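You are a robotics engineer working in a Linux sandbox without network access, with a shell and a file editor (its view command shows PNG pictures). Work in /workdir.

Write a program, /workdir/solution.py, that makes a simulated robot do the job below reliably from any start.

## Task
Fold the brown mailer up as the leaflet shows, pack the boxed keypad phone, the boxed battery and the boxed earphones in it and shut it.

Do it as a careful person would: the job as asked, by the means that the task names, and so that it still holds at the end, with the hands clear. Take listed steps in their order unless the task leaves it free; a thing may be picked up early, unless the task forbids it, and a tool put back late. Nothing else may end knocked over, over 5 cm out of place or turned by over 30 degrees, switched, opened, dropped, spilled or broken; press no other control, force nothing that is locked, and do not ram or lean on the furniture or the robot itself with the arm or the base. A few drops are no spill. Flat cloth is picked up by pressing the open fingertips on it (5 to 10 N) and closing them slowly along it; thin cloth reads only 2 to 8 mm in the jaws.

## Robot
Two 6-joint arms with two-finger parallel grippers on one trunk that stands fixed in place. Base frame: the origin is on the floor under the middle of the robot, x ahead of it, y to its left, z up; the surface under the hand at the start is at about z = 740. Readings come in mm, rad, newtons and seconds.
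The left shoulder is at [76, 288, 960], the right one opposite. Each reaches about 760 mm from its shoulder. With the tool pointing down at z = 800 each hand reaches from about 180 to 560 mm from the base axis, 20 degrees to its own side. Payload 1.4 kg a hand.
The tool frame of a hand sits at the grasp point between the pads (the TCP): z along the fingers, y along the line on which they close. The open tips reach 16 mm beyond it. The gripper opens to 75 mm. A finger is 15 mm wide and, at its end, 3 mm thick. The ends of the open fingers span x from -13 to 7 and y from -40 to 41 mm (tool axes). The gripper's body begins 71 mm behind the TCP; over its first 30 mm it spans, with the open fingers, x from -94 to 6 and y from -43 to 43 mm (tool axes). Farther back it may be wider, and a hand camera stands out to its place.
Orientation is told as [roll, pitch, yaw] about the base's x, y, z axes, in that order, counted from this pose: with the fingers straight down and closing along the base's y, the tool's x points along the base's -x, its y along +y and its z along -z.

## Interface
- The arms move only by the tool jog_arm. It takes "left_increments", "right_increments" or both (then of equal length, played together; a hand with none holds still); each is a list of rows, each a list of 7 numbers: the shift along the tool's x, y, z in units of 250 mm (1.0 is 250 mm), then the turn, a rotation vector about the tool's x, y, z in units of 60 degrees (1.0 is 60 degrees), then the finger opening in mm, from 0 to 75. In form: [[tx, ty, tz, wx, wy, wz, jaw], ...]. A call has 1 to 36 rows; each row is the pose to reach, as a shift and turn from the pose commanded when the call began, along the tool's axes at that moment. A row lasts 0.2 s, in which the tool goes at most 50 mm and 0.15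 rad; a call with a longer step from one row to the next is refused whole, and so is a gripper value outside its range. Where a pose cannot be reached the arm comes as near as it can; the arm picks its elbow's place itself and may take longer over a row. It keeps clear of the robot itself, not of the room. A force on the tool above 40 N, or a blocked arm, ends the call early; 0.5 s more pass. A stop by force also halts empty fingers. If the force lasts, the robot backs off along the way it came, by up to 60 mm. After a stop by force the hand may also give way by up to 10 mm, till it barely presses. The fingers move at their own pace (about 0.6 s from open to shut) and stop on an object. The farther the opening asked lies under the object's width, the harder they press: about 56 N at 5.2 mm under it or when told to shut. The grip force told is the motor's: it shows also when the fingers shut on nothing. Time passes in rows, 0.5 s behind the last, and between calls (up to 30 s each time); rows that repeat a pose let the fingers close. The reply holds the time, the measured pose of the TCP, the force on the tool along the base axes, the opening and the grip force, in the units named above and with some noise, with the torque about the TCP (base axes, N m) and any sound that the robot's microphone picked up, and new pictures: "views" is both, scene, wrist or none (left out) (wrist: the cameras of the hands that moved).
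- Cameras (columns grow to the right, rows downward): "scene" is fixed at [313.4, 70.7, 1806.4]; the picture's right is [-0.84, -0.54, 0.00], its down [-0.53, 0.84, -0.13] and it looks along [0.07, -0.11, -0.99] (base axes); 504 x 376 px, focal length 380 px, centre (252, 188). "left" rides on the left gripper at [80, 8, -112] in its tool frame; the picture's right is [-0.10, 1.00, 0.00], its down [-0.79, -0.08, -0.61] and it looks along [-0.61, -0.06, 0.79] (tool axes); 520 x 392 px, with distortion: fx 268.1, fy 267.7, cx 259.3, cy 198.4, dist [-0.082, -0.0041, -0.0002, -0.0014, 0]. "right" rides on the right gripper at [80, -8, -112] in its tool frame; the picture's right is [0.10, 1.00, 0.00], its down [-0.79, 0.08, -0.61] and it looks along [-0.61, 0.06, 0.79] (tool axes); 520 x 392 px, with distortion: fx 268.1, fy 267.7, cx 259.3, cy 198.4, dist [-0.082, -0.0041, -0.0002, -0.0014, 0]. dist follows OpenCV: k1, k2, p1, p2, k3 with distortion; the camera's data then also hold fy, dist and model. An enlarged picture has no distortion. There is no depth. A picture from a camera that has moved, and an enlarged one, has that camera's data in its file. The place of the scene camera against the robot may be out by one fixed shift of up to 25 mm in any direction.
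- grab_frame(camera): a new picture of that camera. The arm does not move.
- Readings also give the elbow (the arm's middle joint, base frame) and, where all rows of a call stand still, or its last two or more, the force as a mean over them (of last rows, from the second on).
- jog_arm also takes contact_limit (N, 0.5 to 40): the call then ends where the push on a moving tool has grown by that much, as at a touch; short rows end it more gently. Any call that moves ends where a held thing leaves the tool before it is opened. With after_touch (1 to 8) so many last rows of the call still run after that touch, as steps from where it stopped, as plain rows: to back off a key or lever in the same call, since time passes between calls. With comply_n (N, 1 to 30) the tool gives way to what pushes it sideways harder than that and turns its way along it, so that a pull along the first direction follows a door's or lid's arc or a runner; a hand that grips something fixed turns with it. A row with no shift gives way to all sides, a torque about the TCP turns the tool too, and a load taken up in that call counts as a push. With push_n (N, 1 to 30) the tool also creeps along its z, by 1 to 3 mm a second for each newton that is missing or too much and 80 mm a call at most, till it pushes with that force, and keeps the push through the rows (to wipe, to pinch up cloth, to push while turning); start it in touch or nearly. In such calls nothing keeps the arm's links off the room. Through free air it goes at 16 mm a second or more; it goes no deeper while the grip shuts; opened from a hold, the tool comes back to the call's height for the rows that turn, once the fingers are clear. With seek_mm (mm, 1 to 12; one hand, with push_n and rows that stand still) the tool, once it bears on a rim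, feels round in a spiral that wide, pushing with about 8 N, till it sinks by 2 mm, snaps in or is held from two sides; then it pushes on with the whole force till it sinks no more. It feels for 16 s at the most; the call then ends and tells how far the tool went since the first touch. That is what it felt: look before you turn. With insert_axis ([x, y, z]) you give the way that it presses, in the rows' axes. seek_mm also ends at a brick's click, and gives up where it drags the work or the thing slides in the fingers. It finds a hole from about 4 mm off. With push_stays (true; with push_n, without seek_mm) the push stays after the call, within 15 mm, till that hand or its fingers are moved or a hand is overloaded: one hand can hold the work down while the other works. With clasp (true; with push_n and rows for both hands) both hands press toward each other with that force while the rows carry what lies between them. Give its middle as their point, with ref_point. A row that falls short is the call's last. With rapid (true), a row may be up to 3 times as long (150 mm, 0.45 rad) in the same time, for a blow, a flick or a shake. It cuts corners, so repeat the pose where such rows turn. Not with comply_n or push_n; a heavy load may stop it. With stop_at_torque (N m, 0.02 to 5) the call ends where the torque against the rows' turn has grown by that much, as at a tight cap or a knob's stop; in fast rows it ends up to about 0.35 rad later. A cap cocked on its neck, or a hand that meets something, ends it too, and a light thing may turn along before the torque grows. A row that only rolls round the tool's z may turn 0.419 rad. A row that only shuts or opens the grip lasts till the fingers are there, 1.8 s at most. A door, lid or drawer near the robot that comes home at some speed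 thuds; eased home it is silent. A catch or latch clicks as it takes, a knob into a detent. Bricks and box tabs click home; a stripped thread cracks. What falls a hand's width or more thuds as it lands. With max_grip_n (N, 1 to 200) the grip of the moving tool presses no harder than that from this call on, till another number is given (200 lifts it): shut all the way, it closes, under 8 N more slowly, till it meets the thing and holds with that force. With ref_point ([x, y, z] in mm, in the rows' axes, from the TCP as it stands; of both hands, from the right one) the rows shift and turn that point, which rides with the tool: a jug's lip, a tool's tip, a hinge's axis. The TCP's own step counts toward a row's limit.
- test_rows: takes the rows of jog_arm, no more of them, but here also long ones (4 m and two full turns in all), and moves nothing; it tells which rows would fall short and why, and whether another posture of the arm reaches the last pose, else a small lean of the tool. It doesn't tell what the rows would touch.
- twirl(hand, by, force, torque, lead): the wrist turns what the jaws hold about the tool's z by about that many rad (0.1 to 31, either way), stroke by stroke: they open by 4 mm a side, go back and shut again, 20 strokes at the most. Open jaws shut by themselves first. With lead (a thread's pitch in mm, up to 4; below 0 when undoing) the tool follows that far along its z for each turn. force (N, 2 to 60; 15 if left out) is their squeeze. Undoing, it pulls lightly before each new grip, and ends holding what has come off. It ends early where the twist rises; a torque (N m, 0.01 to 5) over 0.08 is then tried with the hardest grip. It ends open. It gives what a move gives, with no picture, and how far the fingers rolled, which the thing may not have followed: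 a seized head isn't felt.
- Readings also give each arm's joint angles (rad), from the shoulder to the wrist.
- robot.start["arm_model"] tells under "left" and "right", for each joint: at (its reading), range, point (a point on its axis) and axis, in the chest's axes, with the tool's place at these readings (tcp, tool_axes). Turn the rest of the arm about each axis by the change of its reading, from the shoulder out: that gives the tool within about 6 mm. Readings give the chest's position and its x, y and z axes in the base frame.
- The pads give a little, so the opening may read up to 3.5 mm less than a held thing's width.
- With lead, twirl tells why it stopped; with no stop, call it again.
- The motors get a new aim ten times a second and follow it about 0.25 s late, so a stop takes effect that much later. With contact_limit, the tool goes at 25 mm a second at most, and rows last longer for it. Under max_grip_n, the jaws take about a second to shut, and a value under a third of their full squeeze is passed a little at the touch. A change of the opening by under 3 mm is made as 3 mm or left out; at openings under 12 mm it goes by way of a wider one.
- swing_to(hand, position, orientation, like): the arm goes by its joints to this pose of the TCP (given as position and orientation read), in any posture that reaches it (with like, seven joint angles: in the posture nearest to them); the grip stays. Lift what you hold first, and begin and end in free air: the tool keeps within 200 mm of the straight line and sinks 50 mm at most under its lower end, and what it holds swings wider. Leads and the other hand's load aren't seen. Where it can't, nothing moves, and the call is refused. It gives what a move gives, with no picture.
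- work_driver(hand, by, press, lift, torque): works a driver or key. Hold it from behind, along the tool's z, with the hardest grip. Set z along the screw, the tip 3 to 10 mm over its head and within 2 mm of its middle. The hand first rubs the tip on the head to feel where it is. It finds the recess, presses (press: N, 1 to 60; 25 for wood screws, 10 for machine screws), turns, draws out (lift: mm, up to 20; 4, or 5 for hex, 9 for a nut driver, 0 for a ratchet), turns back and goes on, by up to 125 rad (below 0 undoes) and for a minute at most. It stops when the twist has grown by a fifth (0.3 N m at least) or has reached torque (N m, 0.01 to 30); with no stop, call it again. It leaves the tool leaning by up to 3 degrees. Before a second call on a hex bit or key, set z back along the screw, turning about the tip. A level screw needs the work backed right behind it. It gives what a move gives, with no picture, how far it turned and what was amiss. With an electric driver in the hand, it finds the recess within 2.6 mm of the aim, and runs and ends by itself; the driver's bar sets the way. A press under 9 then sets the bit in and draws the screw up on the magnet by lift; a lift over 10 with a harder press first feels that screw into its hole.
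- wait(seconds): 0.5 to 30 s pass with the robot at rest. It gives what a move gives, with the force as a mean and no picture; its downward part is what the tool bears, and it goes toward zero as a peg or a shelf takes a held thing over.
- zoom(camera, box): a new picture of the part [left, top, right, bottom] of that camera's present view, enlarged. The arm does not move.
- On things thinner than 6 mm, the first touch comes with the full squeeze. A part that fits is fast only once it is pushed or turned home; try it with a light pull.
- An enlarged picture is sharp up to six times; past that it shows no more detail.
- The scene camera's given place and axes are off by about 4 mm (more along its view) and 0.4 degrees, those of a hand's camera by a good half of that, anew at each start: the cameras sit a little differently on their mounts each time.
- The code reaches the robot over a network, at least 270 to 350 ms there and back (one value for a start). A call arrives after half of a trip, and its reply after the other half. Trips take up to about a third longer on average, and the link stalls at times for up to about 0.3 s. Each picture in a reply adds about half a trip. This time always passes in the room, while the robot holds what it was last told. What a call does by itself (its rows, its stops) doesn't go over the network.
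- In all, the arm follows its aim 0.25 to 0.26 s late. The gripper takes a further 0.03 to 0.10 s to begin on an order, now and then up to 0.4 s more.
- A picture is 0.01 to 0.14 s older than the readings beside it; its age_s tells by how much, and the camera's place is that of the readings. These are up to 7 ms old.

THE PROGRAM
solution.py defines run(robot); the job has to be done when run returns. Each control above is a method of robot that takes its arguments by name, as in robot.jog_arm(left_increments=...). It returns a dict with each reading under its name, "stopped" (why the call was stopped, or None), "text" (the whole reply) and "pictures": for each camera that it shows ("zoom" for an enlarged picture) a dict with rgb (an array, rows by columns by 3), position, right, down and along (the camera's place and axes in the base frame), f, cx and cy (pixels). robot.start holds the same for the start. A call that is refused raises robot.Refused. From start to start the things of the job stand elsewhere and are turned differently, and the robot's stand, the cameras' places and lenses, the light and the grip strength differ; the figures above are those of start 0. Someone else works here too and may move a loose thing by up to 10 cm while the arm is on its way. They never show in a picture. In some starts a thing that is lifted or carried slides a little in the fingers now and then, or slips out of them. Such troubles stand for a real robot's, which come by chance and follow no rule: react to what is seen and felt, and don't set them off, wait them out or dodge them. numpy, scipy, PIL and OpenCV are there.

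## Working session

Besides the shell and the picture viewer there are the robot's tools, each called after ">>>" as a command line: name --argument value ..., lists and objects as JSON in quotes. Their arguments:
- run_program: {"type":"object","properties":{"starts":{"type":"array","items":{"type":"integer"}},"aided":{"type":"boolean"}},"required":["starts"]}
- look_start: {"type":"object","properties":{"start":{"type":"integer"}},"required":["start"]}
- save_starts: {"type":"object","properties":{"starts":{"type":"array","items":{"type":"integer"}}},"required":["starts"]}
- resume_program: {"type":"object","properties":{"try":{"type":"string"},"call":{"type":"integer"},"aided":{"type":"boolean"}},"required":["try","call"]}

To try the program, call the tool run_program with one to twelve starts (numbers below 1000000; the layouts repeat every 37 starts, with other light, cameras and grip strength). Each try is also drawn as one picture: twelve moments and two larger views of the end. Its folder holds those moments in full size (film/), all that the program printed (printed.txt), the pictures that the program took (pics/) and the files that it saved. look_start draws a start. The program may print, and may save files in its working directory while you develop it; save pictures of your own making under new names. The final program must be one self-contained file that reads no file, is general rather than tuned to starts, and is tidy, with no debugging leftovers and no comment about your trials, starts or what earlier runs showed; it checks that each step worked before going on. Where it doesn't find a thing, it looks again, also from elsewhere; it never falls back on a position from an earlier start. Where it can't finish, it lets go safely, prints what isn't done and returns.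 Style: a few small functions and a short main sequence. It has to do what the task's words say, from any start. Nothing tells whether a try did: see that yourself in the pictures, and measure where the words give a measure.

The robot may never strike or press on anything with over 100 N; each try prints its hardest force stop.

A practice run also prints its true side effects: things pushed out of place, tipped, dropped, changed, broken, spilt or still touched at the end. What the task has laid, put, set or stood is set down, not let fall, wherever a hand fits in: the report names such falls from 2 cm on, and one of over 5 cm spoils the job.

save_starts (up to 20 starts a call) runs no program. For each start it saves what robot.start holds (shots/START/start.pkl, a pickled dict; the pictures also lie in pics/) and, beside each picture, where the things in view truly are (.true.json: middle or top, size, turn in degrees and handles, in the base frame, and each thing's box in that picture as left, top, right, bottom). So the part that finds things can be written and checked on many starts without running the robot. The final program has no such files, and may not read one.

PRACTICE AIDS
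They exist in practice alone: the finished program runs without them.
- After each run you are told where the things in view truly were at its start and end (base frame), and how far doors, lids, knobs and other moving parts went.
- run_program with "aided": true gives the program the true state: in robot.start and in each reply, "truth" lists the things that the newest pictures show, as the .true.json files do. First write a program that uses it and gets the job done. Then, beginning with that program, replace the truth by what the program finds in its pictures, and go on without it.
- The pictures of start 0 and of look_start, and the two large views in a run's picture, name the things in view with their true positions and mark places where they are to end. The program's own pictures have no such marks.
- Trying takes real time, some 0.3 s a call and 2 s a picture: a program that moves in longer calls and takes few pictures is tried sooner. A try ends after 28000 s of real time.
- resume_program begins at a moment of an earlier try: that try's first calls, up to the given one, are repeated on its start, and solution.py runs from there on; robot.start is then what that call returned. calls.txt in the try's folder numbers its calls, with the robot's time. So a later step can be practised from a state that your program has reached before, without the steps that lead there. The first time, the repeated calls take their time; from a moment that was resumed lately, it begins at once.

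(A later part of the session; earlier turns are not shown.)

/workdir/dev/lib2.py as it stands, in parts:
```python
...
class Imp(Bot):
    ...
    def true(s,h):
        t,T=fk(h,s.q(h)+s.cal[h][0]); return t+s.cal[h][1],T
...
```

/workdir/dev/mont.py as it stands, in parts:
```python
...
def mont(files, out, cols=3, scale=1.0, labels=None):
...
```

```bash
cd /workdir; ls -la . dev runs; cat dev/lib0.py dev/lib2.py
```

```text
.:
total 40
drwxr-xr-x  7 agent agent 4096 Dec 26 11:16 .
drwxr-xr-x 22 root  root  4096 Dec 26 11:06 ..
drwxr-xr-x  2 agent agent 4096 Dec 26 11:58 dev
drwxr-xr-x  2 agent agent 4096 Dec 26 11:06 pics
drwxr-xr-x 12 agent agent 4096 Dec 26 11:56 runs
drwxr-xr-x 39 agent agent 4096 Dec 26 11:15 shots
-rw-r--r--  1 agent agent 8631 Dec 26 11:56 solution.py
drwxr-xr-x  3 agent agent 4096 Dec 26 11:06 start0

dev:
total 14192
drwxr-xr-x 2 agent agent    4096 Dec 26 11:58 .
drwxr-xr-x 7 agent agent    4096 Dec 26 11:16 ..
-rw-r--r-- 1 agent agent 4142879 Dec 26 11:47 a.png
-rw-r--r-- 1 agent agent     658 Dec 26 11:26 an1.py
-rw-r--r-- 1 agent agent     826 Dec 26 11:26 an2.py
-rw-r--r-- 1 agent agent    1151 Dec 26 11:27 an3.py
-rw-r--r-- 1 agent agent     575 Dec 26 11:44 an4.py
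-rw-r--r-- 1 agent agent    2500 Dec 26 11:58 armfit.py
-rw-r--r-- 1 agent agent     794 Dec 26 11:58 armfit2.py
-rw-r--r-- 1 agent agent   33378 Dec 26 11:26 cal26.pkl
-rw-r--r-- 1 agent agent    1542 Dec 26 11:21 e1.py
-rw-r--r-- 1 agent agent    1203 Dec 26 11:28 e2.py
-rw-r--r-- 1 agent agent    1215 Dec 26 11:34 e3.py
-rw-r--r-- 1 agent agent    1338 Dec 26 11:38 e4.py
-rw-r--r-- 1 agent agent    1624 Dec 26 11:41 e5.py
-rw-r--r-- 1 agent agent    1961 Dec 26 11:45 e6.py
-rw-r--r-- 1 agent agent    2117 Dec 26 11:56 e6b.py
-rw-r--r-- 1 agent agent    1132 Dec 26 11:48 e7.py
-rw-r--r-- 1 agent agent    3619 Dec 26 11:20 fit0.py
-rw-r--r-- 1 agent agent     921 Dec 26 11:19 geo.py
-rw-r--r-- 1 agent agent    1523 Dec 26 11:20 kin.py
-rw-r--r-- 1 agent agent    3352 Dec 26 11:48 lib0.py
-rw-r--r-- 1 agent agent    1973 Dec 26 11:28 lib1.py
-rw-r--r-- 1 agent agent    3162 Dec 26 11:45 lib2.py
-rw-r--r-- 1 agent agent     624 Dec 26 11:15 mont.py
-rw-r--r-- 1 agent agent     488 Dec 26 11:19 rect.py
-rw-r--r-- 1 agent agent 3433655 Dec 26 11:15 sc0.png
-rw-r--r-- 1 agent agent 3468875 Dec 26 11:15 sc1.png
-rw-r--r-- 1 agent agent 3339464 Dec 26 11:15 sc2.png
-rw-r--r-- 1 agent agent     764 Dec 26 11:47 tops.py

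runs:
total 48
drwxr-xr-x 12 agent agent 4096 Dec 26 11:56 .
drwxr-xr-x  7 agent agent 4096 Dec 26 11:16 ..
drwxr-xr-x  4 agent agent 4096 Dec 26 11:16 003_start21
drwxr-xr-x  4 agent agent 4096 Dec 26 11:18 004_start21
drwxr-xr-x  4 agent agent 4096 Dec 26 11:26 005_start26
drwxr-xr-x  4 agent agent 4096 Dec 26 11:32 006_start26
drwxr-xr-x  4 agent agent 4096 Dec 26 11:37 007_start26
drwxr-xr-x  4 agent agent 4096 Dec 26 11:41 008_start26
drwxr-xr-x  4 agent agent 4096 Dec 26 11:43 009_start26
drwxr-xr-x  4 agent agent 4096 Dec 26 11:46 010_start26
drwxr-xr-x  4 agent agent 4096 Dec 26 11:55 011_start26
drwxr-xr-x  4 agent agent 4096 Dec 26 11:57 012_start26
import numpy as np, pickle, json
from scipy.spatial.transform import Rotation as Rot
np.set_printoptions(precision=2,suppress=True,linewidth=200)
DOWN=np.diag([-1.,1,-1])
def rv(v): return Rot.from_rotvec(v).as_matrix()
def log(R): return Rot.from_matrix(R).as_rotvec()
def rx(d): return rv([np.radians(d),0,0])
def ry(d): return rv([0,np.radians(d),0])
def rz(d): return rv([0,0,np.radians(d)])
def from_rpy(o): return Rot.from_euler('xyz',o).as_matrix()@DOWN
def to_rpy(R): return Rot.from_matrix(R@DOWN).as_euler('xyz')
LO=np.array([-2.583,-1.536,0.035,-1.536,0.035,-2.059]);HI=np.array([3.019,2.059,3.054,1.536,3.107,2.059])
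def chain(h):
    s=1 if h=='left' else -1
    P=np.array([[60,300*s,919],[80,300*s,960],[80,300*s,1224],[20,300*s,1469],[-19.5,300*s,1543],[20,264.7*s,1543.]])
    A=np.array([[0,0,-s],[0,1,0],[0,1,0],[0,1,0],[-s,0,0],[0,1,0.]])
    return P,A,np.array([64,133.7*s,1543.]),np.array([[1,0,0],[0,0,-s],[0,s,0.]])
def fk(h,q,full=False):
    P,A,t,T=chain(h); R=np.eye(3); p=np.zeros(3); Ps=[];As=[]
    rs=Rot.from_rotvec(A*np.asarray(q)[:,None]).as_matrix()
    for i in range(6):
        Ps.append(R@P[i]+p);As.append(R@A[i]); r=rs[i]; p=p+R@(P[i]-r@P[i]); R=R@r
    if full: return R@t+p,R@T,np.array(Ps),np.array(As)
    return R@t+p,R@T
def ik(h,p,R,q=None,n=60):
    q=np.array([0.3,0.4,1.4,1.2,1.57,0.3]) if q is None else np.array(q,float)
    for _ in range(n):
        t,T,P,A=fk(h,q,True); e=np.r_[p-t,200*log(R@T.T)]
        if np.linalg.norm(e)<.02: break
        J=np.r_[np.cross(A,t-P).T,200*A.T]
        d=J.T@np.linalg.solve(J@J.T+25*np.eye(6),e); q=np.clip(q+d*min(1,.4/abs(d).max()),LO,HI)
    return q,np.linalg.norm(e)
def q6(r,h): return np.delete(r[h+'_joint angles'],2)
def meas(r,h): return np.array(r[h+'_position']),from_rpy(r[h+'_orientation'])
class Bot:
    def __init__(s,robot):
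        s.r=robot; s.last=robot.start; s.cmd={h:meas(s.last,h) for h in('left','right')}; s.jaw={h:75 for h in s.cmd}; s.log=[]
    def jog(s,paths,**kw):
        n=max(len(v) for v in paths.values())
        for a in range(0,n,36):
            args={}
            for h,path in paths.items():
                path=(path+[path[-1]]*n)[a:min(n,a+36)]; p0,R0=s.cmd[h]
                args[h+'_increments']=[[*map(float,R0.T@(p-p0)/250),*map(float,log(R0.T@R)/np.radians(60)),float(j)] for p,R,j in path]
                s.cmd[h]=path[-1][:2]; s.jaw[h]=path[-1][2]
            k=dict(kw)
            if a+36<n: k.pop('views',None)
            r=s.last=s.r.jog_arm(**args,**k)
            for key in r:
                if 'reach' in key: print(key[:5],r[key])
            if r['stopped']:
                print('STOP',r['stopped'])
                for h in paths: s.cmd[h]=meas(r,h)
                break
        s.log.append(dict(r,cmd=dict(s.cmd)))
        return r
    def line(s,h,p,R=None,jaw=None,step=30,turn=.12,start=None):
        p0,R0=start or s.cmd[h]; p=np.array(p,float); R=R0 if R is None else R; w=log(R@R0.T)
        n=max(1,int(np.ceil(max(np.linalg.norm(p-p0)/step,np.linalg.norm(w)/turn))))
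        return [(p0+(p-p0)*k/n,rv(w*k/n)@R0,s.jaw[h] if jaw is None else jaw) for k in range(1,n+1)]
    def go(s,h,p,R=None,jaw=None,step=30,hold=0,**kw):
        path=s.line(h,p,R,jaw,step)
        return s.jog({h:path+[path[-1]]*hold},**kw)
    def save(s,f='log.pkl'): pickle.dump(s.log,open(f,'wb'))
KJ=np.array([80,80,80,10,10,10.])*1000
TIP=np.array([1,0,16.])
class Pose:
    """tool point tp at p, axes R, jaw, force f exerted at tp"""
    def __init__(s,p,R,jaw,tp=TIP,f=(0,0,0)): s.p=np.array(p,float);s.R=R;s.jaw=jaw;s.tp=np.array(tp,float);s.f=np.array(f,float)
    def at(s,tp): return s.p+s.R@(tp-s.tp)
    def but(s,**k): return Pose(**{**s.__dict__,**k})
def blend(a,b,t):
    p=a.at(b.tp); return Pose(p+(b.p-p)*t,rv(log(b.R@a.R.T)*t)@a.R,b.jaw,b.tp,a.f+(b.f-a.f)*t)
class Imp(Bot):
    def __init__(s,robot,cal):
        super().__init__(robot); s.cal=cal; s.qt={}; s.goal={}
        for h in cal: s.sync(h)
    def sync(s,h):
        s.qt[h]=s.q(h)+s.cal[h][0]; p,R=s.true(h); s.goal[h]=Pose(p+R@TIP,R,s.jaw[h])
    def q(s,h): return ik(h,*meas(s.last,h),q6(s.last,h))[0]
    def true(s,h):
        t,T=fk(h,s.q(h)+s.cal[h][0]); return t+s.cal[h][1],T
    def tip(s,h,tp=None):
        p,R=s.true(h); return p+R@(s.goal[h].tp if tp is None else np.array(tp))
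    def force(s,h):
        q=s.q(h); qc=ik(h,*s.cmd[h],q)[0]; t,T,P,A=fk(h,q+s.cal[h][0],True)
        w=np.array([1/350,1/600,1/600,1/80,1/60,1/60]); J=np.cross(A,t+T@s.goal[h].tp-P)
        return np.linalg.lstsq(J*w[:,None],KJ*(qc-q)*w,rcond=None)[0]
    def tocmd(s,h,g):
        p=g.at(np.zeros(3))-s.cal[h][1]; q,e=ik(h,p,g.R,s.qt[h]); s.qt[h]=q
        t,T,P,A=fk(h,q,True); q=q-s.cal[h][0]+np.cross(A,t+T@g.tp-P)@g.f/KJ
        if e>1 or (q<LO).any() or (q>HI).any(): print('UNREACH',h,g.p,round(e,1),q)
        return fk(h,np.clip(q,LO,HI))
    def move(s,ways,step=25,hold=0,**kw):
        """ways: hand -> list of Pose; the k-th poses of both hands are reached together"""
        paths={h:[] for h in ways}; prev=dict(s.cmd)
        for k in range(max(map(len,ways.values()))):
            G={h:w[min(k,len(w)-1)] for h,w in ways.items()}
            n=max(1,*[int(np.ceil(max(np.linalg.norm(g.p-s.goal[h].at(g.tp))/step,np.linalg.norm(log(g.R@s.goal[h].R.T))/.12,np.linalg.norm(g.f-s.goal[h].f)/4))) for h,g in G.items()])
            for i in range(1,n+1):
                C={h:s.tocmd(h,blend(s.goal[h],g,i/n)) for h,g in G.items()}
                m=max(len(s.line(h,*C[h],0,48,.145,prev[h])) for h in G)
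                for h in G:
                    (p0,R0),(p1,R1)=prev[h],C[h]; w=log(R1@R0.T)
                    paths[h]+=[(p0+(p1-p0)*j/m,rv(w*j/m)@R0,G[h].jaw) for j in range(1,m+1)]; prev[h]=C[h]
            s.goal.update(G)
        r=s.jog({h:p+[p[-1]]*hold for h,p in paths.items()},**kw)
        if r['stopped']:
            for h in ways: s.sync(h)
        return r
def angles(r): return {''.join(w[0] for w in t['name'].split()[2:]):t['now'] for t in r.get('truth') or [] if 'now' in t}
def state(r):
    m=[t for t in r.get('truth') or [] if t['name']=='brown mailer']
    return ('M(%d %d %d y%d t%d) '%(*m[0]['centre'],m[0]['yaw'],m[0]['tilt']) if m else '')+' '.join(f'{k}={v}' for k,v in sorted(angles(r).items()) if abs(v)>.4)
CAL26={'left':(np.radians([.65,0,0,-4.57,1.77,-.59]),np.array([-20.66,.71,3])),'right':(np.radians([.02,.14,-.05,2.13,1.6,-.65]),np.array([5.6,2.88,-2.22]))}
def fmt(v,d=0): return '('+' '.join('%.*f'%(d,x) for x in v)+')'
```

```bash
cd /workdir; cat dev/e6b.py; cat dev/fit0.py; cat dev/an2.py; cat dev/armfit.py; cat dev/mont.py
```

```text
def run(robot):
    b=Imp(robot,CAL26); Rb=rz(-93.9); O=np.array([440,18,740.])
    def P(p,R,jaw,tp=TIP,f=(0,0,0)): return Pose(O+Rb@p,R,jaw,tp,Rb@f)
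    def rep(tag,h):
        print(tag,fmt(Rb.T@(b.goal[h].p-O)),fmt(Rb.T@(b.tip(h)-O),1),'F',fmt(Rb.T@b.force(h),1),state(b.last))
    RR=rz(80)@ry(-35)@DOWN
    RL=ry(-8)@rz(-94)@DOWN
    sg=np.sign((Rb.T@RL[:,1])[1]); tp=(1,-sg*15,16)
    H=lambda f:P((45,30,3),RR,0,(6,0,16),f)
    b.move({'right':[P((45,30,80),RR,0),H((0,0,0)),H((0,0,-14))],'left':[P((-50,-140,80),RL,30,tp)]},hold=2,views='both'); rep('press','right')
    def L(tag,*pts,step=8,hf=None,**kw):
        w={'left':[P((-50,v,z),RL,30,tp,(0,fv,fz)) for v,z,fv,fz in pts]}
        if hf is not None: w['right']=[H((0,-hf,-14))]
        b.move(w,step=step,**kw); rep(tag,'left')
    def arc(r,a,off=0,fr=0,ft=0): a=np.radians(a); c,s=np.cos(a),np.sin(a); return (-59-r*c-off*s,1.5+r*s-off*c,fr*c+ft*s,-fr*s+ft*c)
    L('down',(-126,8,0,0),(-126,1,0,-.5))
    z0=b.tip('left')[2]-740
    L('in',(-124,z0,1,-1.5),(-122,z0,2,-2),(-122,z0,3,-2),hf=1)
    L('in',(-122,z0,4,-2),(-122,z0,5,-2),(-122,z0,6,-2),hf=4)
    L('in',(-122,z0,6,-1),(-122,z0,6,0))
    L('up',arc(62.5,5,0,6,.5),arc(62.5,15,0,6,1))
    L('up',arc(62.5,30,0,6,1.5))
    L('up',arc(62.5,45,0,5,2))
    L('back',arc(70,40),arc(80,35),(-140,10,0,0),hf=0)
    L('in',(-130,4,0,0),(-105,6,0,0))
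    ok=angles(b.last)['fw']>3
    tp=(1,-sg*1,16); RL=ry(-10)@rz(-94)@ry(-20)@DOWN
    def L(tag,*pts,step=8,hf=None,**kw):
        w={'left':[P((-60,v,z),RL,0,tp,(0,fv,fz)) for v,z,fv,fz in pts]}
        b.move(w,step=step,**kw); rep(tag,'left')
    for k,a in enumerate((60,90,90,120,150,180,180)):
        if not ok: break
        if k==0: L('close',(-140,10,0,0),(-140,10,0,0),(-130,5,0,0),(-105,7,0,0))
        L('fold%d'%a,*[arc(42,x,4,0,x/30) for x in np.arange(max(20,a/2-15),a+1,15)],arc(42,a,4,0,a/30*(1+(k==6))),hold=1,views='both' if a==150 else 'none')
        if k==2: print(state(robot.wait(seconds=15)))
        L('off',*[arc(42,x,4) for x in np.arange(a,a/2-30,-15)],step=12)
    robot.grab_frame(camera='scene')
    b.save()
import sys; sys.path.insert(0,'dev')
from kin import *
import cv2,pickle,json
from scipy.optimize import least_squares
half=[(0,293),(64,293),(73,290.5),(79.5,284),(82.2,275),(82.2,236.7),(88,236.7),(88.5,228.5),(140.7,211),(140.7,172.3),(133,158),(122.7,144.5),(106.3,130.4),(95,124.8),(89.3,123),(96,119.5),(122.7,118),(149.5,104),(149.5,64),(149.5,60.5),(161,60.5),(161,56.5),(229,53.6),(229,-53.6),(161,-56.5),(161,-60.5),(149.5,-60.5),(149.5,-104),(122.7,-119.5),(96,-121.5),(11,-122),(8,-114),(0,-111)]
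OUT=np.array(half+[(-u,v) for u,v in half[-2:0:-1]],float)
def samples(step=4):
    P=[];N=[]
    for a,b in zip(OUT,np.roll(OUT,-1,0)):
        L=np.linalg.norm(b-a)
        if L<12: continue
        for t in np.arange(3,L-2,step):
            d=(b-a)/L;P.append(a+d*t);N.append([-d[1],d[0]])
    return np.array(P),np.array(N)
def proj(c,R,p,X):
    Y=(X-p)@R; x=Y[:,0]/Y[:,2];y=Y[:,1]/Y[:,2]
    if 'dist' in c:
        k1,k2,p1,p2,_=c['dist'];r=x*x+y*y;g=1+k1*r+k2*r*r
        x,y=x*g+2*p1*x*y+p2*(r+2*x*x),y*g+p1*(r+2*y*y)+2*p2*x*y
    return np.c_[x*c['f']+c['cx']-.5,y*c.get('fy',c['f'])+c['cy']-.5]
def brown(rgb):
    f=cv2.GaussianBlur(rgb.astype('f4'),(0,0),.7)+3
    return (f[...,0]-f[...,2])/(f[...,0]+f[...,2])
from scipy.ndimage import map_coordinates
def fitcam(c,pose,show=None):
    R0=np.c_[c['right'],c['down'],c['along']];p0=np.array(c['position'])
    P,N=samples();Rb=rz(pose[2]);W=lambda Q:np.c_[Q,0*Q[:,0]+742]@Rb.T+[pose[0],pose[1],0]
    X=W(P);Xn=W(P+N);B=brown(c['rgb']);x=np.zeros(6)
    cam=lambda x:(R0@rv(x[3:]/200),p0+x[:3])
    # coarse
    Xi=W(P-3*N);Xo=W(P+3*N);best=-1e9
    Bs=np.clip((B-0.0)*8,-1,1)
    for a in np.arange(-24,25,2):
      for b in np.arange(-24,25,2):
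        for g in (-12,-6,0,6,12):
            y=np.array([0,0,0,a,b,g]);ui=proj(c,*cam(y),Xi);uo=proj(c,*cam(y),Xo)
            s=(map_coordinates(Bs,ui.T[::-1],order=0)-map_coordinates(Bs,uo.T[::-1],order=0)).sum()
            if s>best:best=s;x=y*1.
    for w in (10,8,6,4,3,3):
        u=proj(c,*cam(x),X);n=proj(c,*cam(x),Xn)-u
        t=proj(c,*cam(x),W(P+N[:,::-1]*[1,-1]))-u;t/=np.linalg.norm(t,axis=1)[:,None];n-=t*(n*t).sum(1)[:,None];n/=np.linalg.norm(n,axis=1)[:,None]
        s=np.arange(-w-1,w+1.01,.25);S=u[:,None]+s[None,:,None]*n[:,None]
        pr=map_coordinates(B,[S[...,1],S[...,0]],order=1,cval=np.nan);g=pr[:,:-8]-pr[:,8:]
        g=np.nan_to_num(g);k=g.argmax(1);i=np.arange(len(k));ok=(g.max(1)>.12)&(pr[i,k+8]<0.0)&(k>0)&(k<g.shape[1]-1)
        tg=S[i,k+4][ok]
        f=lambda x:np.r_[((proj(c,*cam(x),X[ok])-tg)*n[ok]).sum(1),x/60]
        x=least_squares(f,x,loss='cauchy',f_scale=.5).x
    if show is not None:
        im=np.ascontiguousarray(c['rgb'][...,::-1]);cv2.polylines(im,[(proj(c,*cam(x),W(OUT))*16).astype('i4')],True,(0,255,0),1,16,4);cv2.polylines(im,[(proj(c,R0,p0,W(OUT))*16).astype('i4')],True,(0,0,255),1,16,4);show.append(im)
    return cam(x),ok.sum(),np.median(abs(f(x)))
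if __name__=='__main__':
  show=[]
  for k in range(14):
    s=pickle.load(open(f'shots/{k}/start.pkl','rb'))
    m=[t for t in json.load(open(f'shots/{k}/pics/000_scene.true.json'))['things'] if t['name']=='brown mailer'][0]
    for h in('left','right'):
        c=s['pictures'][h];(R,p),n,e=fitcam(c,m['centre'][:2]+[m['yaw']],show)
        R0=np.c_[c['right'],c['down'],c['along']];dR=R@R0.T;t=np.array(s[h+'_position'])
        q=q6(s,h);Ra=rz(np.degrees(q[0])*(-1 if h=='left' else 1))
        print(k,h,n,round(e,2),'cam',Ra.T@(p-c['position']),'tcp',Ra.T@(p+dR@(t-c['position'])-t),'rot',Ra.T@np.degrees(log(dR)))
  from mont import mont
  mont(show[:12],'dev/a.png',4)
import sys; sys.path.insert(0,'dev')
from lib0 import *
from scipy.optimize import least_squares
D=pickle.load(open('dev/cal26.pkl','rb'))
for h in D:
    S=[d for d in D[h] if d['n']>170]
    def res(x):
        o=[]
        for d in S:
            t0,T0=fk(h,d['q']);t,T=fk(h,d['q']+np.radians(x[:6]))
            # carry the read camera
            dR=T@T0.T; Rc=dR@d['R0']@rv(np.radians(x[9:12])); pc=t+dR@(d['p0']-t0)+T@x[6:9]+x[12:15]
            o.append(np.r_[d['p']-pc,5*np.degrees(log(d['R']@Rc.T))])
        return np.array(o)
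    for w in ([.1]*6+[.2]*3+[2]*3+[10]*3,[.1]*6+[.2]*3+[2]*3+[.1]*3):
        x=least_squares(lambda x:np.r_[res(x).ravel(),x*w],np.zeros(15),loss='soft_l1').x
        print(h,len(S),x,'rms',res(x).std(0),'raw',np.sqrt((res(0*x)**2).mean(0)))
    print(np.c_[res(x),[d['n'] for d in S]])
import sys,re; sys.path.insert(0,'dev')
from lib0 import *
from scipy.optimize import least_squares
def links(h,q):
    P,A,t,T=chain(h); R=np.eye(3); p=np.zeros(3); out=[]
    rs=Rot.from_rotvec(A*np.asarray(q)[:,None]).as_matrix()
    for i in range(6):
        p=p+R@(P[i]-rs[i]@P[i]); R=R@rs[i]; out.append((R,R@P[i]+p))
    out.append((R@T,R@t+p)); return out
# link, a, b, radius (left arm zero pose, from the link's joint); link 6 = tool
CAPS=[(1,(0,0,0),(0,0,264),36),(2,(0,-20,0),(0,20,0),38),(2,(-58,0,40),(-60,0,230),32),(3,(0,-15,0),(0,15,0),34),(3,(-50,0,20),(-50,0,74),28),(3,(-65,0,74),(-20,0,74),30),
 (5,(0,50,0),(0,-35,0),31),(6,(-80,-32,-72),(-80,32,-72),16),(6,(-44,-32,-72),(-44,32,-72),16),(6,(-7,-32,-72),(-7,32,-72),16),(6,(-80,0,-95),(-80,0,-85),18),(6,(0,0,-121),(78,0,-121),8),(6,(80,0,-121),(80,0,-120),15),
 (7,(0,1,12),(-3,10,-55),5),(7,(-5,2,10),(-50,12,-42),6),(7,(-85,12,-56),(-3,12,-56),12)]
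def caps(h,q,jaw,C=CAPS):
    L=links(h,q); s=1 if h=='left' else -1; A=[];B=[];r=[];idx=[]
    for k,(l,a,b,rad) in enumerate(C):
        for sg in ((1,-1) if l==7 else (s if l<6 else 1,)):
            R,p=L[min(l,6)]; f=lambda v:R@(np.array([v[0],sg*(v[1]+(jaw/2 if l==7 else 0)),v[2]]))+p
            A.append(f(a));B.append(f(b));r.append(rad);idx.append(k)
    return np.array(A),np.array(B),np.array(r),idx
def segdist(A,B,C,D):
    u=(B-A)[:,None];v=(D-C)[None];w=A[:,None]-C[None]
    a=(u*u).sum(-1);b=(u*v).sum(-1);c=(v*v).sum(-1);d=(u*w).sum(-1);e=(v*w).sum(-1)
    s=np.clip((b*e-c*d)/(a*c-b*b+1e-6),0,1);t=np.clip((b*s+e)/c,0,1);s=np.clip((b*t-d)/a,0,1)
    return np.linalg.norm(w+s[...,None]*u-t[...,None]*v,axis=-1)
def gap(ql,qr,jl,jr,C=CAPS):
    A,B,r,i=caps('left',ql,jl,C);E,F,s,j=caps('right',qr,jr,C);d=segdist(A,B,E,F)-r[:,None]-s[None]
    k=np.unravel_index(d.argmin(),d.shape);return d.min(),i[k[0]],j[k[1]]
if __name__=='__main__':
    P=pickle.load(open('runs/011_start26/probe.pkl','rb'));pos=[];neg=[]
    for p,t in P:
        m=re.findall(r'row (\d+): the arm would meet the (\w+)',t)
        k=min([int(a) for a,b in m],default=36)
        qs={h:ik(h,p[h][0][k-1],p[h][1],p[h][2])[0] for h in p}
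        g=gap(qs['left'],qs['right'],p['left'][3],p['right'][3])
        if m and m[0][1]=='robot': print('robot',t[:5],k,qs[t.split()[0]].round(2),p[t.split()[0]][0][k-1].round())
        elif m and k>1: pos.append((round(g[0]),g[1],g[2]))
        elif not m: neg.append((round(g[0]),g[1],g[2]))
    print(sorted(pos));print(sorted(neg)[:25])
import cv2, numpy as np, sys
def mont(files, out, cols=3, scale=1.0, labels=None):
    ims=[cv2.imread(f) if isinstance(f,str) else f for f in files]
    ims=[cv2.resize(i,None,fx=scale,fy=scale,interpolation=cv2.INTER_CUBIC if scale>1 else cv2.INTER_AREA) for i in ims]
    h=max(i.shape[0] for i in ims); w=max(i.shape[1] for i in ims)
    rows=(len(ims)+cols-1)//cols
    M=np.zeros((rows*h,cols*w,3),np.uint8)
    for k,i in enumerate(ims):
        r,c=divmod(k,cols); M[r*h:r*h+i.shape[0],c*w:c*w+i.shape[1]]=i
        if labels: cv2.putText(M,str(labels[k]),(c*w+4,r*h+16),0,0.55,(0,255,255),2)
    cv2.imwrite(out,M)
```

View /workdir/start0/pics/000_scene.png

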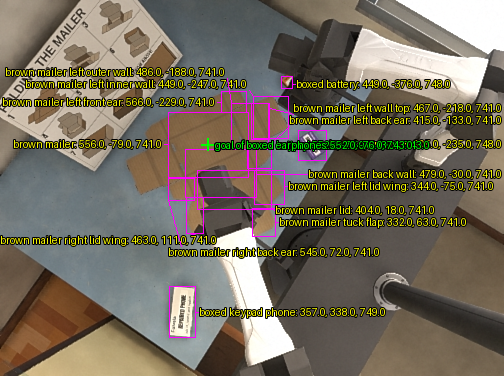

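```bash
cd /workdir; python3 -c "
import json
d=json.load(open('shots/26/pics/000_scene.true.json'))
print(d.keys())
for t in d['things']: print({k:v for k,v in t.items() if k!='box'})
"; ls runs/012_start26 runs/012_start26/* | head -50; cat runs/012_start26/printed.txt; ls runs/003_start21/pics runs/004_start21/pics pics
```

```text
dict_keys(['time_s', 'things'])
{'name': 'brown mailer', 'centre': [440.0, 18.0, 741.0], 'size': [196.0, 118.0, 3.0], 'yaw': -94.0, 'tilt': 0, 'foot_top_z': [740.0, 743.0]}
{'name': 'boxed keypad phone', 'centre': [380.0, 378.0, 749.0], 'size': [124.0, 54.0, 19.0], 'yaw': -12.0, 'tilt': 0, 'foot_top_z': [740.0, 759.0]}
{'name': 'brown mailer inside', 'top': [444.0, 18.0, 743.0], 'size': [152.0, 91.0], 'yaw': -94.0}
{'name': 'boxed battery', 'centre': [430.0, -277.0, 748.0], 'size': [68.0, 44.0, 16.0], 'yaw': -48.0, 'tilt': 0, 'foot_top_z': [740.0, 756.0]}
{'name': 'boxed earphones', 'centre': [615.0, -252.0, 748.0], 'size': [72.0, 46.0, 17.0], 'yaw': -84.0, 'tilt': 0, 'foot_top_z': [740.0, 757.0]}
{'name': 'brown mailer left front ear', 'centre': [359.0, 145.0, 741.0], 'handles': [[365.0, 165.0, 741.0]], 'moves': 'turns', 'axis': [1.0, -0.07, 0.0], 'pivot': [356.0, 119.0, 741.0], 'now': -0.0, 'shut_open': [90.0, 0.0]}
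{'name': 'brown mailer front wall', 'centre': [350.0, 24.0, 741.0], 'moves': 'turns', 'axis': [0.07, 1.0, 0.0], 'pivot': [382.0, 22.0, 741.0], 'now': 0.0, 'shut_open': [90.0, 0.0]}
{'name': 'brown mailer right front ear', 'centre': [343.0, -97.0, 741.0], 'handles': [[346.0, -118.0, 741.0]], 'moves': 'turns', 'axis': [-1.0, 0.07, 0.0], 'pivot': [343.0, -70.0, 741.0], 'now': -0.0, 'shut_open': [90.0, 0.0]}
{'name': 'brown mailer left outer wall', 'centre': [449.0, 148.0, 741.0], 'moves': 'turns', 'axis': [1.0, -0.07, 0.0], 'pivot': [447.0, 116.0, 741.0], 'now': -0.0, 'shut_open': [90.0, 0.0]}
{'name': 'brown mailer left wall top', 'centre': [451.0, 183.0, 741.0], 'moves': 'turns', 'axis': [1.0, -0.07, 0.0], 'pivot': [451.0, 179.0, 741.0], 'now': 0.0, 'shut_open': [90.0, 0.0]}
{'name': 'brown mailer right wall top', 'centre': [429.0, -146.0, 741.0], 'moves': 'turns', 'axis': [-1.0, 0.07, 0.0], 'pivot': [430.0, -143.0, 741.0], 'now': 0.0, 'shut_open': [90.0, 0.0]}
{'name': 'brown mailer left inner wall', 'centre': [454.0, 217.0, 741.0], 'handles': [[455.0, 240.0, 741.0]], 'moves': 'turns', 'axis': [1.0, -0.07, 0.0], 'pivot': [452.0, 186.0, 741.0], 'now': 0.0, 'shut_open': [90.0, 0.0]}
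{'name': 'brown mailer right outer wall', 'centre': [432.0, -111.0, 741.0], 'moves': 'turns', 'axis': [-1.0, 0.07, 0.0], 'pivot': [434.0, -80.0, 741.0], 'now': -0.0, 'shut_open': [90.0, 0.0]}
{'name': 'brown mailer right inner wall', 'centre': [427.0, -180.0, 741.0], 'handles': [[426.0, -204.0, 741.0]], 'moves': 'turns', 'axis': [-1.0, 0.07, 0.0], 'pivot': [429.0, -150.0, 741.0], 'now': 0.0, 'shut_open': [90.0, 0.0]}
{'name': 'brown mailer left back ear', 'centre': [537.0, 133.0, 741.0], 'handles': [[535.0, 154.0, 741.0]], 'moves': 'turns', 'axis': [1.0, -0.07, 0.0], 'pivot': [538.0, 107.0, 741.0], 'now': 0.0, 'shut_open': [90.0, 0.0]}
{'name': 'brown mailer back wall', 'centre': [531.0, 12.0, 741.0], 'moves': 'turns', 'axis': [-0.07, -1.0, 0.0], 'pivot': [499.0, 14.0, 741.0], 'now': -0.0, 'shut_open': [90.0, 0.0]}
runs/012_start26/calls.txt
runs/012_start26/film.png
runs/012_start26/log.pkl
runs/012_start26/printed.txt
runs/012_start26/solution.py

runs/012_start26:
calls.txt
film
film.png
log.pkl
pics
printed.txt
solution.py

runs/012_start26/film:
00_0s.png
01_5s.png
02_5s.png
03_10s.png
04_10s.png
05_16s.png
06_16s.png
07_23s.png
08_23s.png
09_23s.png
10_23s.png
11_23s.png

runs/012_start26/pics:
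000_left.json
000_left.png
000_right.json
000_right.png
000_scene.json
000_scene.png
001_left.json
001_left.png
001_right.json
001_right.png
001_scene.json
001_scene.png
014_scene.json
014_scene.png
press (45 30 3) (48.8 26.2 -1.7) F (0.0 -0.3 -12.7) M(440 18 741 y-94 t0) 
down (-50 -126 1) (-48.5 -126.8 0.8) F (-0.2 0.2 -0.8) M(440 18 741 y-94 t0) 
in (-50 -122 1) (-48.1 -121.4 1.0) F (-0.3 2.9 -2.1) M(441 18 741 y-94 t0) 
in (-50 -122 1) (-48.4 -119.4 1.0) F (-0.2 5.6 -1.6) M(441 18 741 y-94 t0) 
in (-50 -122 1) (-49.7 -117.8 2.0) F (0.1 5.5 -0.0) M(442 19 741 y-95 t0) fw=0.8
up (-50 -119 18) (-43.0 -89.1 22.5) F (0.1 1.0 1.6) M(444 19 741 y-96 t0) 
up (-50 -113 33) (-37.9 -75.6 38.4) F (-0.2 0.0 0.6) M(444 19 741 y-96 t0) 
up (-50 -103 46) (-42.3 -72.8 47.0) F (0.0 -0.5 1.2) M(444 19 741 y-96 t0) 
back (-50 -140 10) (-48.8 -139.2 12.7) F (-0.2 0.3 -1.4) M(444 19 741 y-96 t0) 
in (-50 -105 6) (-48.7 -105.2 7.2) F (-0.1 0.1 -1.1) M(444 19 741 y-96 t0) 
pics:

runs/003_start21/pics:
000_left.json
000_left.png
000_right.json
000_right.png
000_scene.json
000_scene.png

runs/004_start21/pics:
000_left.json
000_left.png
000_right.json
000_right.png
000_scene.json
000_scene.png
001_left.json
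001_left.png
001_right.json
001_right.png
001_scene.json
001_scene.png
002_zoom.json
002_zoom.png
003_zoom.json
003_zoom.png
004_zoom.json
004_zoom.png
005_zoom.json
005_zoom.png
006_zoom.json
006_zoom.png
007_zoom.json
007_zoom.png
008_zoom.json
008_zoom.png
009_zoom.json
009_zoom.png
010_zoom.json
010_zoom.png
```

```bash
cd /workdir; python3 -c "
import sys; sys.path.insert(0,'dev')
from mont import mont
import glob
mont(sorted(glob.glob('runs/004_start21/pics/*zoom.png')),'dev/a.png',3,0.9)
"; cat runs/012_start26/calls.txt | cut -c1-200 | head -30
```

```text
1 5.4 s jog_arm
2 9.0 s jog_arm
3 10.5 s jog_arm
4 11.9 s jog_arm
5 13.2 s jog_arm
6 14.7 s jog_arm
7 16.2 s jog_arm
8 17.6 s jog_arm
9 20.5 s jog_arm
10 22.6 s jog_arm
11 23.0 s grab_frame
```

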